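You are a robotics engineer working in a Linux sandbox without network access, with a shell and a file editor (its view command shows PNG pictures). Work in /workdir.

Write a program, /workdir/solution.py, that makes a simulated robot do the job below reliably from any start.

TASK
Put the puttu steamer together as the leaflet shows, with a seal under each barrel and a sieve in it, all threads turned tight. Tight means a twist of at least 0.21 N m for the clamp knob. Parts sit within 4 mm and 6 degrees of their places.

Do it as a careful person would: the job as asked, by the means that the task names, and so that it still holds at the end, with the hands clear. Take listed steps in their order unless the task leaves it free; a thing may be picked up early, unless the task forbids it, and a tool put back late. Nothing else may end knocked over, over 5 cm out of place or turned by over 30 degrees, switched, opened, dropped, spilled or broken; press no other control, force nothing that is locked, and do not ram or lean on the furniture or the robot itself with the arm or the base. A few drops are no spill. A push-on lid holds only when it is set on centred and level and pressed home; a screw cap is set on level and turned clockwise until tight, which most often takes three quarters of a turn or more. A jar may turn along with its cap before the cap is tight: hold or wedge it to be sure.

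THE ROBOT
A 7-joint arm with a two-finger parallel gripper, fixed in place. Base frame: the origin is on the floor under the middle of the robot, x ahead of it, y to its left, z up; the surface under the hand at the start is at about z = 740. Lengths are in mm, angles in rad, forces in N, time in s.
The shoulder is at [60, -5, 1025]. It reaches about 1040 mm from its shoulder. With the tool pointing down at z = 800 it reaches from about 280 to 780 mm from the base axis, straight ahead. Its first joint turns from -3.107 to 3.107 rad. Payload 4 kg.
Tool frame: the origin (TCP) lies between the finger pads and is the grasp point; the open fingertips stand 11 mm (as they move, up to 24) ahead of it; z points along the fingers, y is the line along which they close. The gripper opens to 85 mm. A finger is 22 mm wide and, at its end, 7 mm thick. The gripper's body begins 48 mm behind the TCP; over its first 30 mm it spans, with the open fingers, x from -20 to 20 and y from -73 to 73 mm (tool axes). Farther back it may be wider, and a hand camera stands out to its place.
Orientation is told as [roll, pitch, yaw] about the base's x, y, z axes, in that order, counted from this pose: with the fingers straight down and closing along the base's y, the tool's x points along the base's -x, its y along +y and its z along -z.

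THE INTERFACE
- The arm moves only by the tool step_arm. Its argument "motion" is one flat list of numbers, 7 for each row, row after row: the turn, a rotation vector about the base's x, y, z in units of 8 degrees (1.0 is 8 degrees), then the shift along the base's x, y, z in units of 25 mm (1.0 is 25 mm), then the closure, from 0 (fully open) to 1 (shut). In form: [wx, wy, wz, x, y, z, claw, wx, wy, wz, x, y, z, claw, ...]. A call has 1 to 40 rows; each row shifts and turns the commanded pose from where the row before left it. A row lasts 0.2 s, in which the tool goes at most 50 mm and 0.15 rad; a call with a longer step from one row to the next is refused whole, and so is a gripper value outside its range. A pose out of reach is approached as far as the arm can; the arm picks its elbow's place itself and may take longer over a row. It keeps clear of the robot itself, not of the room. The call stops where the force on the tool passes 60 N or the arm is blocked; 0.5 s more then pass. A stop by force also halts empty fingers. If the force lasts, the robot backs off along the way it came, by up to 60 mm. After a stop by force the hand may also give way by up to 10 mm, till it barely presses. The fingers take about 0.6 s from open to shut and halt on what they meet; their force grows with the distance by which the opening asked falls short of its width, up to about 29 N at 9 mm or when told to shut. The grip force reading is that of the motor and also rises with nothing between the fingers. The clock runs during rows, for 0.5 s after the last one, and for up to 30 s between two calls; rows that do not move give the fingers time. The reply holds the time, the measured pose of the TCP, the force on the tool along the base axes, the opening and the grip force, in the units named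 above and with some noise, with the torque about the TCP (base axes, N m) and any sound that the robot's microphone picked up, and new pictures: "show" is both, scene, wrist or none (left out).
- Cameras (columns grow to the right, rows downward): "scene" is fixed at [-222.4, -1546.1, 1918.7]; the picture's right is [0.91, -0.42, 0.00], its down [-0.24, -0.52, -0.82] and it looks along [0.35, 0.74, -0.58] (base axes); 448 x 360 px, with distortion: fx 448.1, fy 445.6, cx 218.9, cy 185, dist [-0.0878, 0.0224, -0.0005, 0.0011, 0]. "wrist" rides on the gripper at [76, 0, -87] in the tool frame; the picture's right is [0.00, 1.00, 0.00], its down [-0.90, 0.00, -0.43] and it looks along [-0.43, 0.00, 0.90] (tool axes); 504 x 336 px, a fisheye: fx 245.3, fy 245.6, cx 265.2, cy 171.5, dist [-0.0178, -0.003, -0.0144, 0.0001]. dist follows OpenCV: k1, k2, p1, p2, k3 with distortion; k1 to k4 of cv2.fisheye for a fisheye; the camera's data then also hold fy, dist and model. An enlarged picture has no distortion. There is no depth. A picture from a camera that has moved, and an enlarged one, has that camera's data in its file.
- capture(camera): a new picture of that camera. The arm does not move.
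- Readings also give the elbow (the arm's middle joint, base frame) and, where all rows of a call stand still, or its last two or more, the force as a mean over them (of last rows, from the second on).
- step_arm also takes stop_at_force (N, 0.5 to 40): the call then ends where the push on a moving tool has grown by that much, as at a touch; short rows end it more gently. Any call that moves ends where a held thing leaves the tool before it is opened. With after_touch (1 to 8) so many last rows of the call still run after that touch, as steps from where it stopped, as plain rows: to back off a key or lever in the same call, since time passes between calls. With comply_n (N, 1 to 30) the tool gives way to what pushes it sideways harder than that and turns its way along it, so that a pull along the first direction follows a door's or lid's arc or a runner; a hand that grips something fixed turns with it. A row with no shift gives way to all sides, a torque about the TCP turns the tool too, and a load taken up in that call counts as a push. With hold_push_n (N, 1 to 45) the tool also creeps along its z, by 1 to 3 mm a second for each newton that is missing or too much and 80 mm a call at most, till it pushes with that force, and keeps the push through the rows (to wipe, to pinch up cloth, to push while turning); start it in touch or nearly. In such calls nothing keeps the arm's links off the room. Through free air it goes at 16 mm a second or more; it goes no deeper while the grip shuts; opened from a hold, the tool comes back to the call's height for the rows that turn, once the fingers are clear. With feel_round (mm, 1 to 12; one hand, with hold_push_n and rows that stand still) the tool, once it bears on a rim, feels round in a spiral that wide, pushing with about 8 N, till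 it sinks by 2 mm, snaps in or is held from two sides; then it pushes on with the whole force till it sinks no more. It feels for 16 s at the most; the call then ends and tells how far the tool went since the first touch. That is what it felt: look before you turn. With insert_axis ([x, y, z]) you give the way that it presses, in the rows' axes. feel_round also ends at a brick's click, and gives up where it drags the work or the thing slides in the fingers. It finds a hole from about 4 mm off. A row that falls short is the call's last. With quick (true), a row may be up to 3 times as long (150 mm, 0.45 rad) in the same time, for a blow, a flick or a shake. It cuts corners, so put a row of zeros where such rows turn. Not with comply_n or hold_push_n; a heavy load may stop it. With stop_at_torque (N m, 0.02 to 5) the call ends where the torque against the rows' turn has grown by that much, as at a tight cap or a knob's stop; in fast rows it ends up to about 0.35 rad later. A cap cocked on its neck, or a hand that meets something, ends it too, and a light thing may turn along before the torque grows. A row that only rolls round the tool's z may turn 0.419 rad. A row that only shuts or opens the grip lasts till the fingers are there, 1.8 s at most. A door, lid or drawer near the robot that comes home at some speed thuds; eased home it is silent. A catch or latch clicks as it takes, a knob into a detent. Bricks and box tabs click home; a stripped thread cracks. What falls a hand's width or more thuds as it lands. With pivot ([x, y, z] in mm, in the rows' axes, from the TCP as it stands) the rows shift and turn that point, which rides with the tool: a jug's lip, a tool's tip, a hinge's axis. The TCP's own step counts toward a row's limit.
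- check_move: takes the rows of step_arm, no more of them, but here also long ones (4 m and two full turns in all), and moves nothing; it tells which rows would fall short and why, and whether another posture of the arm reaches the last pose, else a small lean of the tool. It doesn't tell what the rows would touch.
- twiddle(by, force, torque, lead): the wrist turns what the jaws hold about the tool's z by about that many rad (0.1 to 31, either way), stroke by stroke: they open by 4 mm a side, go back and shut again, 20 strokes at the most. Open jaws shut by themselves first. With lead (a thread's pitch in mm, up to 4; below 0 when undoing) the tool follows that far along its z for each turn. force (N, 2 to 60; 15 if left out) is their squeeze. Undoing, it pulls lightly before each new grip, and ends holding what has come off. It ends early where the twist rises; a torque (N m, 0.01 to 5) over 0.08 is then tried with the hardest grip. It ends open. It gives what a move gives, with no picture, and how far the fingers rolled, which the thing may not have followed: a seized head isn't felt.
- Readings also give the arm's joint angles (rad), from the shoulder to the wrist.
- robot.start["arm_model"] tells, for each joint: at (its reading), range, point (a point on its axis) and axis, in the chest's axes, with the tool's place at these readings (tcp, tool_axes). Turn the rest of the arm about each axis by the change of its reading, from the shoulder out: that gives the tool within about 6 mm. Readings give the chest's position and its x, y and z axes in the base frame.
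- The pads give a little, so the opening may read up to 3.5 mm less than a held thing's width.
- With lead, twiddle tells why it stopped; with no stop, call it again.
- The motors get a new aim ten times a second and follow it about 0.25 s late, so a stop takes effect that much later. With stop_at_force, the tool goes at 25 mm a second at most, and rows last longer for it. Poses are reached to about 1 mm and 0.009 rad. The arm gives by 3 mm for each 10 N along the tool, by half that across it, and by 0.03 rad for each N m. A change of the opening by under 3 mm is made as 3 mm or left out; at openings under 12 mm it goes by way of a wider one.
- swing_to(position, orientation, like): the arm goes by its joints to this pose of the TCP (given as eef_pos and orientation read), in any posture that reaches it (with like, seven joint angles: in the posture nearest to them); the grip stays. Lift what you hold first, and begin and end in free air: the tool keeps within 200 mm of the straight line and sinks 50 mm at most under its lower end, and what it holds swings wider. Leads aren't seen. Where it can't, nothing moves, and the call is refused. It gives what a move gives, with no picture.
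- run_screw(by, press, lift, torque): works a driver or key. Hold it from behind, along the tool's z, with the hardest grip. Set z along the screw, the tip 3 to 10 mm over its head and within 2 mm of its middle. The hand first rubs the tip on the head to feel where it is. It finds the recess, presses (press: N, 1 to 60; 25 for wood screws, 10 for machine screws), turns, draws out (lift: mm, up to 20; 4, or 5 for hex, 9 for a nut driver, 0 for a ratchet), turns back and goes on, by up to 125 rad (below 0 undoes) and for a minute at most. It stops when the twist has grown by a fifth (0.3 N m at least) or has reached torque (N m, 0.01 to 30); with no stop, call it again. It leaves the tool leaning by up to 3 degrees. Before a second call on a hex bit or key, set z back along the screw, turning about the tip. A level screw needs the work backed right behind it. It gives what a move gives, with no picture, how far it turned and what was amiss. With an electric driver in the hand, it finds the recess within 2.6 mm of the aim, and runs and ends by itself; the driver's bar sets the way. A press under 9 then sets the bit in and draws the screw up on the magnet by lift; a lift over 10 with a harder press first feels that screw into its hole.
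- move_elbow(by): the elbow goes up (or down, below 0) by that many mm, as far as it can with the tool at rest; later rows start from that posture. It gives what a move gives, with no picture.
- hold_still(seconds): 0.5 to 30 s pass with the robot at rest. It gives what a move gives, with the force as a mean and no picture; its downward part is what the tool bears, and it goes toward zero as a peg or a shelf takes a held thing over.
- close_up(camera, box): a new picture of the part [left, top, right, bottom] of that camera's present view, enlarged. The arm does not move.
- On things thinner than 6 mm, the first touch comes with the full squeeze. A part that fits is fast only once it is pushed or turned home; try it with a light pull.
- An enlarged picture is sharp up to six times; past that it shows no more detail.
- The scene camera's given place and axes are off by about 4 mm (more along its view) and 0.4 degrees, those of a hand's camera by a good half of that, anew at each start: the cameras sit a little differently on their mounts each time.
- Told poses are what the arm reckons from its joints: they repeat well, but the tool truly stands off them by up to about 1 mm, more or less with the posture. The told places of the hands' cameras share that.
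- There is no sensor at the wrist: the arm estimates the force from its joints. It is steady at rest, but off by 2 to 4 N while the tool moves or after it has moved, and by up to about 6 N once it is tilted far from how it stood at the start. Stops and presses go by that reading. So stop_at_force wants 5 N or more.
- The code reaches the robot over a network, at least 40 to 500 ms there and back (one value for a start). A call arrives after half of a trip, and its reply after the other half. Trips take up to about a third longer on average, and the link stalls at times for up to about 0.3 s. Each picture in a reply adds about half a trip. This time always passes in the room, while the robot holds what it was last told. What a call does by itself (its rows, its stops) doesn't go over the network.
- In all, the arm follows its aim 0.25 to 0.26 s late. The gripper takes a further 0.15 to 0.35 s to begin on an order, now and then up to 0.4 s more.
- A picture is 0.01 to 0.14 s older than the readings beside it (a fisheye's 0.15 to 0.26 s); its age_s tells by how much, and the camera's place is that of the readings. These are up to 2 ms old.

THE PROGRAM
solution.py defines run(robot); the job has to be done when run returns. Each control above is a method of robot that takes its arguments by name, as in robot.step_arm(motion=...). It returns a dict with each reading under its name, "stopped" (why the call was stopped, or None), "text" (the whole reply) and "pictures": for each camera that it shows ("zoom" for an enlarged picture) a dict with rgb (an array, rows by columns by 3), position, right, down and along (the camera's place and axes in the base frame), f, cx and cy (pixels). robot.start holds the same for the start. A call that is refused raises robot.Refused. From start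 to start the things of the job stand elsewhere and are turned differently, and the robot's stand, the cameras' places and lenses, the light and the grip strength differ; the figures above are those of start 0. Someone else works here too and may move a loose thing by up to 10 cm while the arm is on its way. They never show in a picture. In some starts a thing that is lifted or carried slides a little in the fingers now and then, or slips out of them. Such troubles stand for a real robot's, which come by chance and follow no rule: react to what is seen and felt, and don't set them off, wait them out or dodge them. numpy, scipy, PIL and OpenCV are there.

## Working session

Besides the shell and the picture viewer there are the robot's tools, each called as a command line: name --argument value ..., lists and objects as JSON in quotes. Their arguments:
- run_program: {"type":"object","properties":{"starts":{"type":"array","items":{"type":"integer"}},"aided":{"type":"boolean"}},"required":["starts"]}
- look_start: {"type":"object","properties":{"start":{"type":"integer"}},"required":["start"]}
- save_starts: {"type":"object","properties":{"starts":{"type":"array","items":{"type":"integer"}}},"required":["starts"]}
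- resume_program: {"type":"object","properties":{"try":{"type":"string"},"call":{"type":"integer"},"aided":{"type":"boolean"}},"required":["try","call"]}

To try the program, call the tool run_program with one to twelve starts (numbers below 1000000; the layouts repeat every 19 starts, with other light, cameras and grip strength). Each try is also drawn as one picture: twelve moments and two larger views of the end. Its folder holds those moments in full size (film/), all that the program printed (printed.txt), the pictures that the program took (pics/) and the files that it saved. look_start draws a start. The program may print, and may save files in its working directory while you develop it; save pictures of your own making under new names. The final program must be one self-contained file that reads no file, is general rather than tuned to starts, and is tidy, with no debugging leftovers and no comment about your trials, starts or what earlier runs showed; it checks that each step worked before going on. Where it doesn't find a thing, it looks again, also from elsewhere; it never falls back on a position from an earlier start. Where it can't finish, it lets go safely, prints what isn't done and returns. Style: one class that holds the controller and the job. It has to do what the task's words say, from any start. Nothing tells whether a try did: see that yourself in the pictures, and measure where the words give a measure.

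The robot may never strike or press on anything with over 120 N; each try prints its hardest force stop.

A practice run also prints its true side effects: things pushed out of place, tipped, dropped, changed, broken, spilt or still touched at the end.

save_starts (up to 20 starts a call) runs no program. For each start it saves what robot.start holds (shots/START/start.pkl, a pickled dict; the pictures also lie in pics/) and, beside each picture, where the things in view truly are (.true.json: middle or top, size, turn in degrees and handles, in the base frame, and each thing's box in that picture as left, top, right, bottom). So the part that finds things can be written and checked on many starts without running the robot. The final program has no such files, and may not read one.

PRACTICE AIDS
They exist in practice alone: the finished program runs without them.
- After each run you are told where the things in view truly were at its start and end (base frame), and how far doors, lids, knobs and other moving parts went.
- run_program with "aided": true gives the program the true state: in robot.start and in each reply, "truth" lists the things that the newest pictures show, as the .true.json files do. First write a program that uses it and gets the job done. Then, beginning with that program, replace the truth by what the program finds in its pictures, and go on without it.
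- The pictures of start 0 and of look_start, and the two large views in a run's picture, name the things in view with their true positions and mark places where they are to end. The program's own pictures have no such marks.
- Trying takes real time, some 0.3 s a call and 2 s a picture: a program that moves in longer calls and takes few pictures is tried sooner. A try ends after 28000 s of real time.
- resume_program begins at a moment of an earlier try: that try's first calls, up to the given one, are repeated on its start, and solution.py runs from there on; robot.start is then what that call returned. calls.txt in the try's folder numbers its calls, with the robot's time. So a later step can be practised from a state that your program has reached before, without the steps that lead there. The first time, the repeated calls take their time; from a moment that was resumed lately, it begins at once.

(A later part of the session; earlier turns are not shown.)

```bash
cd /workdir; ls; ls runs | tail -20; cat tools/mk.sh; wc -l src/*.py; sed -n 1,330p src/main.py
```

```text
cal4.npy
exp.py
lib0.py
pics
runs
shots
solution.py
src
start0
tools
v
015_start4
016_start4
017_start0
017_start1
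017_start10
017_start11
017_start12
017_start15
017_start17
017_start18
017_start2
017_start3
017_start6
017_start9
018_start2
018_start4
019_start10
019_start17
019_start2
019_start4
cd /workdir; cat src/main.py src/dev.py > solution.py
[ -n "$1" ] && sed -i "s|^_RESUME = None|_RESUME = '/workdir/$1'|" solution.py
python3 -m pyflakes solution.py 2>/dev/null; python3 -c "import ast;ast.parse(open('solution.py').read())"; date
   83 src/dev.py
  943 src/main.py
 1026 total
"""Puts the puttu steamer together in the order of its leaflet.

Lengths are in mm, angles in rad. A part's pose is [x, y, z, tilt x, tilt y, turn] of the middle of its foot.
"""
import itertools
from types import SimpleNamespace as Record

import cv2
import numpy as np
from scipy.optimize import least_squares
from scipy.spatial.transform import Rotation

TABLE = 740.0
CRUISE = TABLE + 150.0          # nothing of hand or load travels lower than this
THIRDS = np.arange(3) * 2 * np.pi / 3

# The arm and its hand.
SHOULDER = np.array([60.0, 0.0, 1025.0])
UPPER_ARM, FOREARM, HAND = 420.8, 314.3, 309.5
DOWN = np.diag([-1.0, 1.0, -1.0])
CAMERA_PLACE = np.array([76.0, 0.0, -87.0])
CAMERA_AXES = np.array([[0.0, 1.0, 0.0], [-0.9028, 0.0, -0.4302], [-0.4302, 0.0, 0.9028]]).T
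OPEN = 85.0

# The steamer; heights count from the table.
STUD_CIRCLE, STUD_TOP = 112.7, 103.0
NOZZLE_CIRCLE, NOZZLE_TOP = 53.35, 114.0
LIP_TOP, BARREL_TOP = 79.5, 231.0
THREAD_START, PITCH = 95.9, 1.25
TWIST_ASKED, TWIST_AIMED = 0.21, 0.30

# What a pixel can look like.
MAT, WARM, RED, DARK, METAL, SOLID = range(6)
ALL, NEAR, FAR = 0, 1, -1

# Per part: its size; where the fingers take it (wall: so far off its axis, hold: so high over its foot); the
# height of its foot where it first meets the steamer (entry), where the lowering ends (touch) and in place (seat);
# looks: rings (shade, inner radius, outer radius, height, shift to the camera) by which it is found from afar;
# edges: circles (radius, height, side on which the camera sees it) by which it is measured from nearby.
PARTS = {
    'boiler': Record(
        count=1, radius=101, height=80,
        looks=[(METAL, 86, 96, 77, 0), (SOLID, 0, 80, 77, 0), (MAT, 106, 112, 77, 0)],
        edges=[(84.8, 74.5, ALL), (100.0, 79.0, FAR)]),
    'deck': Record(
        count=1, radius=98, height=30, wall=0, hold=6, width=8, opening=25, entry=103, touch=84, seat=84,
        looks=[(METAL, 82, 94, 4, 0), (SOLID, 0, 80, 4, 0), (MAT, 103, 110, 4, 0)],
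        edges=[(97.5, 4.0, FAR)]),
    'gasket': Record(
        count=1, radius=95, height=9, wall=90.2, hold=3, width=9, opening=30, entry=80, touch=76.5, seat=74.5,
        looks=[(DARK, 88, 92, 4, 0), (MAT, 74, 80, 4, 0), (MAT, 100, 106, 4, 0)],
        edges=[(85.0, 9.0, NEAR), (85.0, 0.0, FAR), (95.0, 9.0, FAR), (95.0, 0.0, NEAR)]),
    'seal': Record(
        count=3, radius=28.2, height=9, wall=24.6, hold=4, width=8, opening=19, entry=114, touch=110, seat=88,
        looks=[(WARM, 23, 28, 4, 0), (MAT, 0, 15, 4, 0), (MAT, 34, 39, 4, 0)],
        edges=[(22.2, 9.0, ALL), (22.2, 0.0, FAR), (28.2, 9.0, FAR), (28.2, 0.0, NEAR)]),
    'barrel': Record(
        count=3, radius=27, height=135, wall=0, hold=107, width=51, opening=70, entry=114, touch=96, seat=96,
        looks=[(WARM, 0, 4, 80, 27), (MAT, 0, 4, 15, 27), (METAL, 22, 26, 135, 0), (DARK, 0, 18, 135, 0)],
        edges=[(22.3, 135.0, ALL), (25.5, 135.0, FAR)]),
    'lid': Record(
        count=3, radius=29.5, height=31, wall=0, hold=17, width=16, opening=34, entry=231, touch=219, seat=219,
        looks=[(METAL, 14, 26, 15, 0), (DARK, 0, 5, 26, 0), (MAT, 35, 39, 15, 0)],
        edges=[(27.7, 15.0, ALL), (5.9, 31.0, ALL), (8.0, 15.0, NEAR)]),
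    'sieve': Record(
        count=3, radius=21.5, height=104, wall=0, hold=91, width=13, opening=32, entry=231, touch=133, seat=118.5,
        looks=[(METAL, 5, 18, 4, 0), (MAT, 26, 31, 4, 0), (METAL, 0, 3, 98, 0)],
        edges=[(21.5, 3.0, ALL), (4.4, 104.0, ALL)]),
    'knob': Record(
        count=3, radius=15, height=22, wall=0, hold=4, width=30, opening=48, entry=103, touch=95.9, seat=88,
        looks=[(DARK, 0, 11, 15, 0), (MAT, 22, 27, 15, 0)],
        edges=[(13.2, 22.0, ALL), (15.0, 0.0, NEAR)]),
    'weight': Record(
        count=1, radius=11, height=32, wall=0, hold=14, width=22, opening=40, entry=114, touch=96, seat=96,
        looks=[(RED, 0, 6, 26, 0), (MAT, 17, 22, 26, 0)],
        edges=[(7.8, 32.0, ALL), (11.0, 29.0, FAR), (11.0, 18.5, NEAR)]),
}
ORDER = ('gasket', 'deck', 'knob', 'weight', 'seal', 'barrel', 'sieve', 'lid')


class SteamerJob:
    """Finds the parts with the hand's camera, fits them one by one and checks each. Troubles are RuntimeErrors."""

    def __init__(self, robot):
        self.robot = robot
        self.lens = robot.start['pictures']['wrist']
        self.mount = np.zeros(6)        # correction of the camera's told place (mm) and axes (mrad)
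        self.opening = OPEN
        self.read(robot.start)
        self.aim = (self.position, self.rotation)
        self.facing = None              # azimuth of the table's middle
        self.mat_hue = None
        self.boiler = None
        self.leaflet = None
        self.loose = []
        self.load = None
        self.fitted = {kind: [] for kind in ORDER}

    # ---------------------------------------------------------------- geometry

    @staticmethod
    def heading(angle):
        angle = np.asarray(angle, float)
        return np.stack([np.cos(angle), np.sin(angle), 0 * angle], -1)

    @staticmethod
    def up(height):
        return np.array([0.0, 0.0, height])

    @staticmethod
    def turn(vector):
        return Rotation.from_rotvec(vector).as_matrix()

    @staticmethod
    def azimuth(point):
        return np.arctan2(point[1] - SHOULDER[1], point[0] - SHOULDER[0])

    @staticmethod
    def radius(point):
        return np.hypot(point[0] - SHOULDER[0], point[1] - SHOULDER[1])

    @staticmethod
    def fingertip(opening):
        """How far the fingertips stand ahead of the TCP."""
        return np.interp(opening, [0, 15, 30, 45, 60, 85], [24.0, 24.4, 23.5, 21.6, 18.8, 11.0])

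    def orient(self, yaw, lean=0.0, side=0.0):
        """The tool's axes; lean is about the closing line and raises the camera."""
        return self.turn([0, 0, yaw]) @ self.turn([side, lean, 0]) @ DOWN

    def axes(self, pose):
        return self.turn([pose[3], pose[4], 0]) @ self.turn([0, 0, pose[5]])

    def to_polar(self, position, rotation):
        """A tool pose as azimuth, radius, height, yaw from the azimuth, lean and side."""
        hinge = np.cross([0, 0, -1.0], rotation[:, 2])
        size = max(np.linalg.norm(hinge), 1e-12)
        tilt = hinge / size * np.arctan2(size, -rotation[2, 2])
        level = self.turn(-tilt) @ rotation @ DOWN
        yaw = np.arctan2(level[1, 0], level[0, 0])
        side, lean, _ = self.turn([0, 0, -yaw]) @ tilt
        azimuth = self.azimuth(position)
        return np.array([azimuth, self.radius(position), position[2], (yaw - azimuth) % (2 * np.pi), lean, side])

    def from_polar(self, polar):
        azimuth, radius, height, swivel, lean, side = polar
        position = SHOULDER * [1, 1, 0] + radius * self.heading(azimuth) + self.up(height)
        return position, self.orient(azimuth + swivel, lean, side)

    def reachable(self, position, rotation):
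        """Whether the arm, elbow up, gets there with its joints well inside their ranges."""
        wrist = position - HAND * rotation[:, 2] - SHOULDER
        span = np.linalg.norm(wrist)
        if not 258 < span < 720:
            return False
        rise = np.arcsin(wrist[2] / span) + np.arccos((UPPER_ARM**2 + span**2 - FOREARM**2) / (2 * UPPER_ARM * span))
        elbow = UPPER_ARM * (np.cos(rise) * self.heading(np.arctan2(wrist[1], wrist[0])) + self.up(np.sin(rise)))
        forearm = rotation.T @ (wrist - elbow) / FOREARM
        return 0.3 < np.arccos(forearm[2]) < 1.92 and abs(np.arctan2(forearm[1], forearm[0])) < 2.4

    # ---------------------------------------------------------------- what is in the way

    def hand_points(self, opening):
        """Points on the fingers, their links, the wrist and the camera, in the tool's frame."""
        tip, half = self.fingertip(opening), opening / 2
        knuckle = 64 + 9 * opening / OPEN
        profile = [(11, half, tip), (11, half + 7, tip), (11, half + 9, tip - 18), (11, half + 14, tip - 36),
                   (14, half + 28, tip - 48), (16, (half + 28 + knuckle) / 2, (tip - 98) / 2), (20, knuckle, -50),
                   (20, knuckle, -78), (20, 0, -48), (20, 25, -48)]
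        points = [[i * x, j * y, z] for x, y, z in profile for i in (-1, 0, 1) for j in (-1, 1)]
        points += [[45 * np.cos(a), 45 * np.sin(a), -z] for a in np.arange(12) * np.pi / 6
                   for z in (78, 110, 150, 200, 255, 310)]
        points += list(itertools.product((55, 76, 99), (-22, 0, 22), (-70, -115)))
        return np.array(points, float)

    def obstacles(self):
        """The robot's column and all that stands on the table, as upright cylinders (x, y, radius, top)."""
        found = [(*SHOULDER[:2], 75, 360)]
        for thing in self.loose:
            part, place = PARTS[thing.kind], thing.pose[:3]
            found.append((*place[:2], part.radius, part.height))
            if thing.kind == 'deck':
                found += [(*ear[:2], 13, 4) for ear in place + STUD_CIRCLE * self.heading(thing.pose[5] + THIRDS)]
        if self.boiler is not None:
            middle, angle = self.boiler[:3], self.boiler[5]
            found.append((*middle[:2], 101, 88))
            found += [(*stud[:2], 15, 110) for stud in middle + STUD_CIRCLE * self.heading(angle + THIRDS)]
            bearings = angle + np.add.outer([-np.pi / 2, np.pi / 2], [-0.24, 0, 0.24]).ravel()
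            found += [(*handle[:2], 18, 70) for handle in middle + 120 * self.heading(bearings)]
            if self.fitted['deck']:
                found.append((*middle[:2], 76, NOZZLE_TOP))
            for kind in ('weight', 'barrel', 'lid'):
                part = PARTS[kind]
                found += [(*pose[:2], part.radius, part.seat + part.height) for pose in self.fitted[kind]]
        return np.array(found) + [0, 0, 0, TABLE]

    def gaps(self, points, obstacles):
        """The least distance of these points from each obstacle and from the leaflet."""
        beside = np.linalg.norm(points[:, None, :2] - obstacles[:, :2], axis=2) - obstacles[:, 2]
        above = points[:, 2:] - obstacles[:, 3]
        outside = np.hypot(beside.clip(0), above.clip(0))
        gaps = np.where(outside > 0, outside, np.maximum(beside, above)).min(0)
        if self.leaflet is None:
            return gaps
        depth, across, height = ((points - self.leaflet[:3]) @ self.axes(self.leaflet)).T
        faces = [0.45 * height - 0.89 * depth, abs(across) - 213, height - 270, depth - 280]
        return np.append(gaps, np.max(faces, 0).min())

    def lifted(self, position, rotation, floor=CRUISE):
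        """The lowest position, from this one up, at which hand and load are clear of everything."""
        points = self.hand_points(self.opening)
        if self.load:
            reach = STUD_CIRCLE + 13 if self.load.kind == 'deck' else PARTS[self.load.kind].radius
            rim = self.heading(np.arange(24) * np.pi / 12)
            disc = np.vstack([share * reach * rim for share in (0.4, 0.7, 1)])
            points = np.vstack([points, disc @ self.load.axes.T + self.load.foot])
        points = points @ rotation.T + position
        obstacles = self.obstacles()[1:]
        rise = max(0.0, floor - points[:, 2].min())
        while len(obstacles) and rise < 450 and self.gaps(points + self.up(rise), obstacles).min() < 14:
            rise += 8
        return position + self.up(rise)

    def crowding(self, position, rotation, opening, obstacles):
        gaps = self.gaps(self.hand_points(opening) @ rotation.T + position, obstacles)
        return np.sum((22 - gaps).clip(0) ** 2) / 20 + 10 * np.sum((4 - gaps).clip(0))

    # ---------------------------------------------------------------- motion

    def read(self, reply):
        self.reply = reply
        self.position = np.array(reply['eef_pos'], float)
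        self.rotation = Rotation.from_euler('xyz', reply['orientation']).as_matrix() @ DOWN
        return reply

    def here(self):
        """The commanded pose in polar form, its yaw on the branch that the last joint is on."""
        polar = self.to_polar(*self.aim)
        polar[3] += 2 * np.pi * np.round((self.reply['joint angles'][6] + np.pi - polar[3]) / (2 * np.pi))
        return polar

    @staticmethod
    def subdivide(corners, step, turn):
        way = []
        for start, goal in zip(corners, corners[1:]):
            change = goal - start
            length = np.linalg.norm([change[0] * max(start[1], goal[1]), change[1], change[2]])
            angle = np.linalg.norm([change[0] + change[3], change[4], change[5]])
            count = int(np.ceil(max(length / step, angle / turn) - 1e-6))
            way += [start + change * (i + 1) / count for i in range(count)]
        return way

    def follow(self, way, **guard):
        """Moves through polar poses, a row each. Says whether a guard ended it; any other stop is a trouble."""
        poses = [self.from_polar(polar) for polar in way]
        for first in range(0, len(poses), 40):
            rows = []
            for position, rotation in poses[first:first + 40]:
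                rows += [*Rotation.from_matrix(rotation @ self.aim[1].T).as_rotvec() / np.radians(8),
                         *(position - self.aim[0]) / 25, 1 - self.opening / OPEN]
                self.aim = (position, rotation)
            stopped = self.read(self.robot.step_arm(motion=[float(value) for value in rows], **guard))['stopped']
            self.track(bool(stopped), bool(guard))
            if self.load and not self.holding():
                raise RuntimeError(f'the {self.load.kind} left the fingers')
            if stopped and not guard:
                raise RuntimeError(stopped)
            if stopped:
                return True
        return False

    def track(self, stopped, guarded):
        """Keeps the reckoned aim in step with where the arm is."""
        position, rotation = self.aim
        shift = self.position - position
        twist = Rotation.from_matrix(self.rotation @ rotation.T).as_rotvec()
        share = 0.0 if guarded else 0.2
        shift[:2] *= 1 if np.linalg.norm(shift[:2]) > 1.5 else share
        shift[2] *= 1 if stopped or abs(shift[2]) > 1.5 else share
        twist *= 1 if np.linalg.norm(twist) > 0.015 else share
        self.aim = (position + shift, self.turn(twist) @ rotation)

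    def move(self, position, rotation=None, step=30.0, **guard):
        start = self.here()
        goal = self.to_polar(position, self.aim[1] if rotation is None else rotation)
        goal[3] += 2 * np.pi * np.round((start[3] - goal[3]) / (2 * np.pi))
        return self.follow(self.subdivide([start, goal], step, 0.14) + [goal] * (1 if guard else 2), **guard)

    def lower(self, height, force, step=2.0):
        """Goes straight down; says whether it touched something on the way."""
        return self.move(np.append(self.aim[0][:2], height), step=step, stop_at_force=force)

    def rise(self, by):
        self.move(self.aim[0] + self.up(by))

    def travel(self, position, rotation):
        """Goes straight up, across above everything, swinging on a circle short of the leaflet, and straight down."""
        start, goal = self.here(), self.to_polar(position, rotation)
        corners = [start, goal]
        if abs(goal[0] - start[0]) > 0.2 or abs(goal[3:] - start[3:]).max() > 0.3:
            inner = [np.minimum(polar, [np.inf, 540, np.inf, np.inf, np.inf, np.inf]) for polar in corners]
            corners = [start, *inner, goal]
        way = [start.copy(), *self.subdivide(corners, 40, 0.14)]
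        needed = [self.lifted(*self.from_polar(polar * [1, 1, 0, 1, 1, 1]))[2] for polar in way]
        for polar, least in zip(way, needed):
            polar[2] = max(polar[2], *needed)
            while polar[2] > least + 8 and not self.reachable(*self.from_polar(polar)):
                polar[2] -= 8
        self.follow(self.subdivide([start, *way, goal], 41 if self.load else 48, 0.145) + [goal] * 2)

    def set_fingers(self, opening):
        self.opening = opening
        self.read(self.robot.step_arm(motion=[0.0] * 6 + [1 - opening / OPEN]))
        return self.reply['grip_width']

    def holding(self):
        return abs(self.reply['grip_width'] - PARTS[self.load.kind].width) < 4.5

    def release(self, opening):
        self.load = None
        self.set_fingers(opening)

    # ---------------------------------------------------------------- the camera

    def camera(self, picture):
        left, _, right = np.linalg.svd(np.array([picture['right'], picture['down'], picture['along']]).T)
        axes = left @ right
        return picture['position'] + axes @ self.mount[:3], axes @ self.turn(self.mount[3:] / 1000)

    def project(self, picture, points):
```

```bash
cd /workdir; sed -n 330,660p src/main.py
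```

```text
    def project(self, picture, points):
        origin, axes = self.camera(picture)
        rays = (points - origin) @ axes
        if picture.get('model') != 'fisheye':
            return rays[..., :2] / rays[..., 2:] * picture['f'] + [picture['cx'], picture['cy']]
        off_axis = np.maximum(np.hypot(rays[..., :1], rays[..., 1:2]), 1e-9)
        angle = np.minimum(np.arctan2(off_axis, rays[..., 2:]), 1.4)
        bent = angle * np.polyval([*picture['dist'][::-1], 1], angle**2)
        return rays[..., :2] / off_axis * bent * [picture['f'], picture['fy']] + [picture['cx'], picture['cy']]

    @staticmethod
    def sample(image, pixels):
        grid = pixels.reshape(-1, pixels.shape[-2], 2).astype(np.float32)
        return cv2.remap(image, grid, None, cv2.INTER_LINEAR).reshape(pixels.shape[:-1] + image.shape[2:])

    def snap(self):
        return self.robot.capture(camera='wrist')['pictures']['wrist']

    def zoom(self, points):
        """An enlarged picture that holds these points, or the whole picture if they fill much of it."""
        right, down, along = (self.rotation @ CAMERA_AXES).T
        view = dict(self.lens, position=self.position + self.rotation @ CAMERA_PLACE, right=right, down=down, along=along)
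        pixels = self.project(view, points)
        middle, half = (pixels.max(0) + pixels.min(0)) / 2, max(np.ptp(pixels, axis=0).max() / 2, 36)
        size = self.lens['rgb'].shape[1::-1]
        box = np.clip([middle - half, middle + half], 0, size)
        if half > 135 or np.ptp(box, axis=0).min() < 20:
            return self.snap()
        return self.robot.close_up(camera='wrist', box=[float(value) for value in box.ravel()])['pictures']['zoom']

    def view_pose(self, target, distance, swivel=np.pi, lean=0.0):
        """A clear, reachable pose from which the camera looks at the target; it slants outward if it has to."""
        azimuth = self.azimuth(target)
        for slant in (0, 0.1, -0.1, 0.2, -0.2, 0.3, 0.45, 0.6):
            rotation = self.turn(slant * self.heading(azimuth - np.pi / 2)) @ self.orient(azimuth + swivel, lean)
            for extra in (0, 30, 60, 100, 150):
                position = target - rotation @ (CAMERA_PLACE + (distance + extra) * CAMERA_AXES[:, 2])
                clear = self.lifted(position, rotation, TABLE + 50)[2] == position[2]
                if clear and self.reachable(position, rotation):
                    return position, rotation
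        return None

    # ---------------------------------------------------------------- finding things from afar

    @staticmethod
    def hue(rgb):
        return np.log((rgb[..., 0] + 5.0) / (rgb[..., 1] + 5.0))

    def shades(self, picture):
        """How much each pixel looks like each shade; the last layer marks pixels that the open hand leaves free."""
        def ramp(values, none, full):
            return np.clip((values - none) / (full - none), 0, 1)

        rgb = cv2.GaussianBlur(picture['rgb'].astype(np.float32), (0, 0), 0.6)
        rows, columns = np.indices(rgb.shape[:2])
        u, v = abs(columns - picture['cx']) / picture['f'], (rows - picture['cy']) / picture['fy']
        fingers = np.interp(u, [0.27, 0.28, 0.46, 0.6, 0.8, 1], [0.4, 0.12, 0.12, 0.3, 0.3, 0.5])
        free = (np.hypot(u, v) < 1) & (v < fingers)
        hue, light = self.hue(rgb), rgb[..., 1]
        mat, warm = ramp(hue / self.mat_hue, 0.3, 0.7), ramp(hue, 0.15, 0.35)
        weight = (mat * free).astype(np.float32)
        mat_light = (cv2.GaussianBlur(weight * light, (0, 0), 20) + 1) / (cv2.GaussianBlur(weight, (0, 0), 20) + 0.01)
        grey = (1 - mat) * (1 - warm)
        layers = [mat, warm, ramp(hue, 0.5, 0.8), grey * ramp(light / mat_light, 0.85, 0.65),
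                  grey * ramp(light / mat_light, 0.5, 0.7), 1 - mat, free]
        return [layer.astype(np.float32) for layer in layers]

    def chart(self, views, grid, shade, height, shift=0):
        """A shade over a level grid, as a mean over the views; near views count more."""
        total, weights = 0.0, 0.03
        coarse = cv2.resize(grid, None, fx=0.125, fy=0.125, interpolation=cv2.INTER_AREA) + self.up(height)
        for picture, shades in views:
            sight = picture['position'] - coarse
            toward = sight * [1, 1, 0] / (np.linalg.norm(sight[..., :2], axis=2, keepdims=True) + 1e-6)
            pixels = cv2.resize(self.project(picture, coarse + shift * toward), grid.shape[1::-1])
            weight = (450 / np.linalg.norm(sight, axis=2)) ** 4
            if shift:
                weight = weight * np.clip(np.linalg.norm(sight[..., :2], axis=2) / 100 - 0.7, 0, 1)
            weight = cv2.resize(weight, grid.shape[1::-1]) * self.sample(shades[-1], pixels)
            total, weights = total + weight * self.sample(shades[shade], pixels), weights + weight
        return (total / weights).astype(np.float32)

    def grid(self, pitch):
        steps = (np.arange(int(2000 / pitch) // 8 * 8) + 0.5) * pitch - 1000
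        x, y = np.meshgrid(SHOULDER[0] + steps, SHOULDER[1] + steps)
        return np.dstack([x, y, np.full_like(x, TABLE)])

    def best_match(self, chart, grid, poses, pattern):
        """The pose (x, y, turn) at which groups of points (shade, height, points) agree best with the charts."""
        score = 1.0
        for shade, height, points in pattern:
            spots = poses[:, :1] + 1j * poses[:, 1:2] + np.exp(1j * poses[:, 2:]) * np.ravel(points)
            cells = (np.dstack([spots.real, spots.imag]) - grid[0, 0, :2]) / (grid[0, 1, 0] - grid[0, 0, 0])
            cells = np.clip(np.round(cells).astype(int), 0, len(grid) - 1)
            score = score * (0.05 + chart(shade, height)[cells[..., 1], cells[..., 0]].mean(1))
        x, y, angle = poses[np.argmax(score)]
        return np.array([x, y, TABLE, 0, 0, angle]), np.max(score)

    def detect(self, pictures):
        """Updates the boiler, the leaflet and the loose parts; returns the kinds of which some are missing."""
        pitch = 2.5
        grid, views, charts = self.grid(pitch), [(picture, self.shades(picture)) for picture in pictures], {}

        def chart(shade, height, shift=0):
            if (shade, height, shift) not in charts:
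                charts[shade, height, shift] = self.chart(views, grid, shade, height, shift)
            return charts[shade, height, shift]

        def away(pose):
            return np.hypot(grid[..., 0] - pose[0], grid[..., 1] - pose[1])

        _, labels, sizes, _ = cv2.connectedComponentsWithStats((chart(MAT, 4) > 0.8).astype(np.uint8))
        mat = labels == 1 + np.argmax(sizes[1:, cv2.CC_STAT_AREA])
        on_table = np.zeros(mat.shape, np.float32)
        cv2.fillConvexPoly(on_table, cv2.convexHull(cv2.findNonZero(mat.astype(np.uint8))), 1)

        self.loose, missing, taken = [], [], []
        for kind, part in PARTS.items():
            wanted = part.count - len(self.fitted.get(kind, []))
            score = on_table.copy()
            for shade, inner, outer, height, shift in part.looks if wanted else []:
                steps = np.arange(-int(outer / pitch), int(outer / pitch) + 1) * pitch
                distance = np.hypot(*np.meshgrid(steps, steps))
                ring = ((inner <= distance) & (distance <= outer)).astype(np.float32)
                score *= cv2.filter2D(chart(shade, height, shift), -1, ring / ring.sum()).clip(0)
            for pose, radius in taken:
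                score[away(pose) < radius + part.radius - 5] = 0
            for _ in range(wanted):
                cell = np.unravel_index(score.argmax(), score.shape)
                if score[cell] < (0.5 if kind in ('knob', 'sieve') else 0.25):
                    missing.append(kind)
                    break
                pose = np.append(grid[cell], [0, 0, 0])
                self.loose.append(Record(kind=kind, pose=pose, score=score[cell]))
                taken.append((pose, part.radius))
                score[away(pose) < 2 * part.radius - 5] = 0

        lugs = STUD_CIRCLE * np.exp(1j * THIRDS)[:, None] + [-6, 6, -7j, 7j]
        handles = np.array([[128j], [-128j]]) + np.arange(-24, 25, 8)
        patterns = {'boiler': [(METAL, 77, lugs), (DARK, 60, handles)], 'deck': [(METAL, 4, lugs)]}
        for thing in self.loose:
            if thing.kind in patterns:
                poses = np.array([[*thing.pose[:2], angle] for angle in np.arange(0, 2 * np.pi, 0.01)])
                thing.pose = self.best_match(chart, grid, poses, patterns[thing.kind])[0]
        if 'boiler' not in missing:
            self.boiler = self.loose.pop(0).pose
            self.find_leaflet(chart, grid)
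        return missing

    def find_leaflet(self, chart, grid):
        """The leaflet stands behind the boiler: finds the middle and the direction of its lower edge."""
        azimuth = self.azimuth(self.boiler)
        edge, ends = 1j * np.linspace(-200, 200, 15), np.array([[-1j], [1j]])
        pattern = [(SOLID, 4, edge + 8), (MAT, 4, edge - 8), (SOLID, 4, 202 * ends + [8, 16]), (MAT, 4, 222 * ends + [0, 8])]
        tried = [(*(self.boiler[:3] + self.turn([0, 0, azimuth]) @ [behind, beside, 0])[:2], azimuth + angle)
                 for behind in range(110, 420, 8) for beside in range(-300, 301, 10) for angle in [0]]
        poses = (np.array(tried)[:, None] + np.outer(np.arange(-0.7, 0.71, 0.035), [0, 0, 1])).reshape(-1, 3)
        pose, score = self.best_match(chart, grid, poses, pattern)
        if score > 0.3:
            self.leaflet = pose

    def overview(self, azimuth, radius):
        """A picture straight down from high above."""
        target = SHOULDER * [1, 1, 0] + radius * self.heading(azimuth) + self.up(TABLE)
        rotation = self.orient(azimuth + np.pi, 0.44)
        goal = self.to_polar(target - rotation @ (CAMERA_PLACE + 480 * CAMERA_AXES[:, 2]), rotation)
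        start = self.here()
        if start[2] < goal[2] - 30 and self.boiler is not None:
            self.travel(*self.from_polar(goal))
        else:
            raised = np.maximum(start, [-np.inf, 0, goal[2], -np.inf, -np.inf, -np.inf])
            self.follow(self.subdivide([start, raised, goal], 48, 0.145) + [goal] * 2)
        return self.snap()

    def survey(self):
        """Looks the whole table over, and again from other places while something is missing."""
        self.opening = OPEN
        pictures = []
        if self.facing is None:
            self.facing, grid = self.azimuth(self.position), self.grid(25)
            for _ in range(2):
                pictures.append(self.overview(self.facing, 330))
                hues = self.hue(np.array([picture['rgb'] for picture in pictures]))
                self.mat_hue = np.median(hues[hues < -0.2])
                mat = self.chart([(picture, self.shades(picture)) for picture in pictures], grid, MAT, 0)
                self.facing = self.azimuth(grid[mat > 0.8].mean(0))
        else:
            pictures.append(self.overview(self.facing, 330))
        for stations in ([(0.8, 300), (0.85, 630), (0.28, 650), (-0.28, 650), (-0.85, 630), (-0.8, 300)],
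                         [(-1.15, 480), (-0.55, 480), (0, 250), (0, 520), (0.55, 480), (1.15, 480)]):
            pictures += [self.overview(self.facing + angle, radius) for angle, radius in stations]
            missing = self.detect(pictures)
            if not missing:
                break
        if 'boiler' in missing:
            raise RuntimeError('the boiler is not to be seen')
        return pictures

    # ---------------------------------------------------------------- measuring from nearby

    def circle(self, radius, height, side=ALL, middle=(0, 0, 0)):
        """Rows of point, outward normal and side along a level circle."""
        count = int(np.clip(4 * radius, 24, 120))
        normals = self.heading(np.arange(count) * 2 * np.pi / count)
        return np.column_stack([radius * normals + middle + self.up(height), normals, np.full(count, side)])

    def outline(self, kind):
        if kind == 'stud':
            return self.circle(2.9, STUD_TOP)
        if kind == 'nozzle':
            return np.vstack([self.circle(5.45, NOZZLE_TOP), self.circle(19.5, NOZZLE_TOP)])
        rows = [self.circle(*edge) for edge in PARTS[kind].edges]
        if kind == 'deck':
            rows += 2 * [self.circle(5.45, 30, ALL, hole) for hole in NOZZLE_CIRCLE * self.heading(THIRDS + np.pi / 3)]
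        if kind == 'boiler':
            rows += [[*self.turn([0, 0, angle]) @ [along, 10 * side, 76], *self.heading(angle + side * np.pi / 2), ALL]
                     for angle in THIRDS for side in (-1, 1) for along in np.linspace(106, 122, 12)]
        return np.vstack(rows)

    def fit(self, picture, outline, pose, spans, slack):
        """Fits an outline to the picture's edges: a search within spans of the pose, then least squares with the
        pose's likely errors (slack). Returns the pose and the share of the outline that lies on an edge."""
        pose, spans, slack = (np.array(values, float) for values in (pose, spans, slack))
        origin, axes = self.camera(picture)[0], self.axes(pose)
        facing = np.sum((outline[:, 3:6] @ axes.T) * (origin - pose[:3] - outline[:, :3] @ axes.T), 1)
        outline = outline[outline[:, 6] * facing >= 0]

        def pixels(at):
            return self.project(picture, outline[:, :3] @ self.axes(at).T + at[:3])

        def across(at):
            tangents = np.cross([0, 0, 1], outline[:, 3:6])
            along = self.project(picture, (outline[:, :3] + 0.1 * tangents) @ self.axes(at).T + at[:3]) - pixels(at)
            return along[:, ::-1] * [1, -1] / np.linalg.norm(along, axis=1, keepdims=True)

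        rgb = picture['rgb'].astype(np.float32)
        seen = np.all((pixels(pose) > 4) & (pixels(pose) < np.array(rgb.shape[1::-1]) - 5), 1)
        if seen.sum() < 12:
            return pose, 0.0
        outline = outline[seen]
        scale = picture['f'] / np.median((outline[:, :3] @ axes.T + pose[:3] - origin) @ self.camera(picture)[1][:, 2])

        def step_heights(places, normals, width):
            """How much the colour changes across an edge at these pixels, as a share of the brightness."""
            smooth = cv2.GaussianBlur(rgb, (0, 0), 0.7 * width)
            ahead, behind = (self.sample(smooth, places + sign * width * normals) for sign in (1, -1))
            change = np.linalg.norm(ahead - behind, axis=-1) * (ahead.any(-1) & behind.any(-1))
            return change, change / (np.linalg.norm(ahead + behind, axis=-1) / 2 + 25)

        best, lever = pose.copy(), np.linalg.norm(outline[:, :2], axis=1).max()
        units = np.array([1, 1, 1, lever, lever, lever])
        reach = spans * units
        while reach.max() > 0.6:
            pitch = reach.max() / {1: 30, 2: 12}.get(np.count_nonzero(reach), 6)
            steps = [np.arange(-np.ceil(span / pitch), np.ceil(span / pitch) + 1) * pitch for span in reach]
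            tries = np.array(list(itertools.product(*steps))) / units
            turned = {tuple(angles): outline[:, :3] @ self.axes(best + [0, 0, 0, *angles]).T
                      for angles in np.unique(tries[:, 3:], axis=0)}
            places = self.project(picture, np.array([turned[tuple(t[3:])] + best[:3] + t[:3] for t in tries]))
            contrast = step_heights(places, across(best), max(1.0, 0.6 * pitch * scale))[1]
            best += tries[np.argmax(np.mean(contrast / (contrast + 0.15), 1))]
            reach = (spans > 0) * 1.5 * pitch * (pitch > 0.45)

        free, share = slack > 0, 0.0
        for window in (1.5, 0.9, 0.7):
            normals, offsets = across(best), np.linspace(-1, 1, 41) * max(window * scale, 2.0)
            places = pixels(best)[:, None] + offsets[:, None] * normals[:, None]
            change, contrast = step_heights(places, normals[:, None], max(0.9, 0.25 * scale))
            peak, rows = change.argmax(1), np.arange(len(outline))
            found = (contrast[rows, peak] > 0.06) & (peak > 0) & (peak < 40)
            edges, grain = places[rows, peak], max(0.2 * scale, 0.35)

            def misfit(values):
                at = best.copy()
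                at[free] = values
                return np.sum((pixels(at) - edges) * normals, 1)[found] / grain

            def residuals(values):
                errors = misfit(values)
                return np.append(np.sign(errors) * np.sqrt(np.log1p(errors**2)), 2 * (values - pose[free]) / slack[free])

            best[free] = least_squares(residuals, best[free], x_scale=slack[free]).x
            share = np.sum(abs(misfit(best[free])) < 1.7) / len(outline)
        return best, share

    def measure(self, kind, pose, spans, slack):
        """Takes a close picture of a thing that is about at this pose and fits its outline."""
        outline = self.outline(kind)
        points = outline[:, :3] @ self.axes(pose).T + pose[:3]
        margins = (np.array(spans[:3]) + 3) * np.vstack([np.eye(3), -np.eye(3)])
        picture = self.zoom((points[:, None] + margins).reshape(-1, 3))
        return (*self.fit(picture, outline, pose, spans, slack), picture)

    def calibrate(self):
        """Finds how the camera sits on its mount from views of the deck's three holes."""
        deck = self.choose('deck')
        holes = NOZZLE_CIRCLE * self.heading(THIRDS + np.pi / 3) + self.up(30)
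        sights = []
        for distance, swivel, lean in ((250, np.pi, 0.44), (180, 2.1, 0), (180, 0.9, 0), (330, 2.4, 0),
                                       (200, np.pi, -0.3), (180, 4.1, 0), (180, 5.3, 0)):
            view = self.view_pose(deck.pose[:3] + self.up(30), distance, swivel, lean)
            if view is None:
                continue
            self.travel(*view)
            pose, share, picture = self.measure('deck', deck.pose, [12, 12, 0, 0, 0, 0.06], [20, 20, 5, 0.02, 0.02, 1])
            if share < 0.45:
                raise RuntimeError('the deck is not where it was')
            sights.append((picture, self.project(picture, holes @ self.axes(pose).T + pose[:3])))
        if len(sights) < 4:
            raise RuntimeError('too few views of the deck are free')

        def residuals(values):
            self.mount = values[:6]
            points = holes @ self.turn([0, 0, values[8]]).T + [*values[6:8], TABLE + values[9]]
            errors = [(self.project(picture, points) - seen).ravel() / picture['f'] * 1000 for picture, seen in sights]
            return np.concatenate([*errors, values[:6] / [3, 3, 3, 5, 5, 5], values[9:] / 0.7])

        result = least_squares(residuals, [0, 0, 0, 0, 0, 0, *deck.pose[[0, 1, 5]], 0], loss='soft_l1', f_scale=2)
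        if np.sqrt(np.mean(residuals(result.x) ** 2)) > 4:
            self.mount = np.zeros(6)
            raise RuntimeError('the views of the deck disagree')

    def measure_boiler(self):
        """Finds the boiler's middle and the direction of its studs from right above."""
        self.opening = OPEN
        self.travel(*self.view_pose(self.boiler[:3] + self.up(LIP_TOP), 290, lean=0.3))
        pose, share, picture = self.measure('boiler', self.boiler, [8, 8, 0, 0, 0, 0.05], [10, 10, 1, 0, 0, 1])
        if share < 0.15:
            raise RuntimeError('the boiler is not where it was')
        self.boiler = pose
        return picture
```

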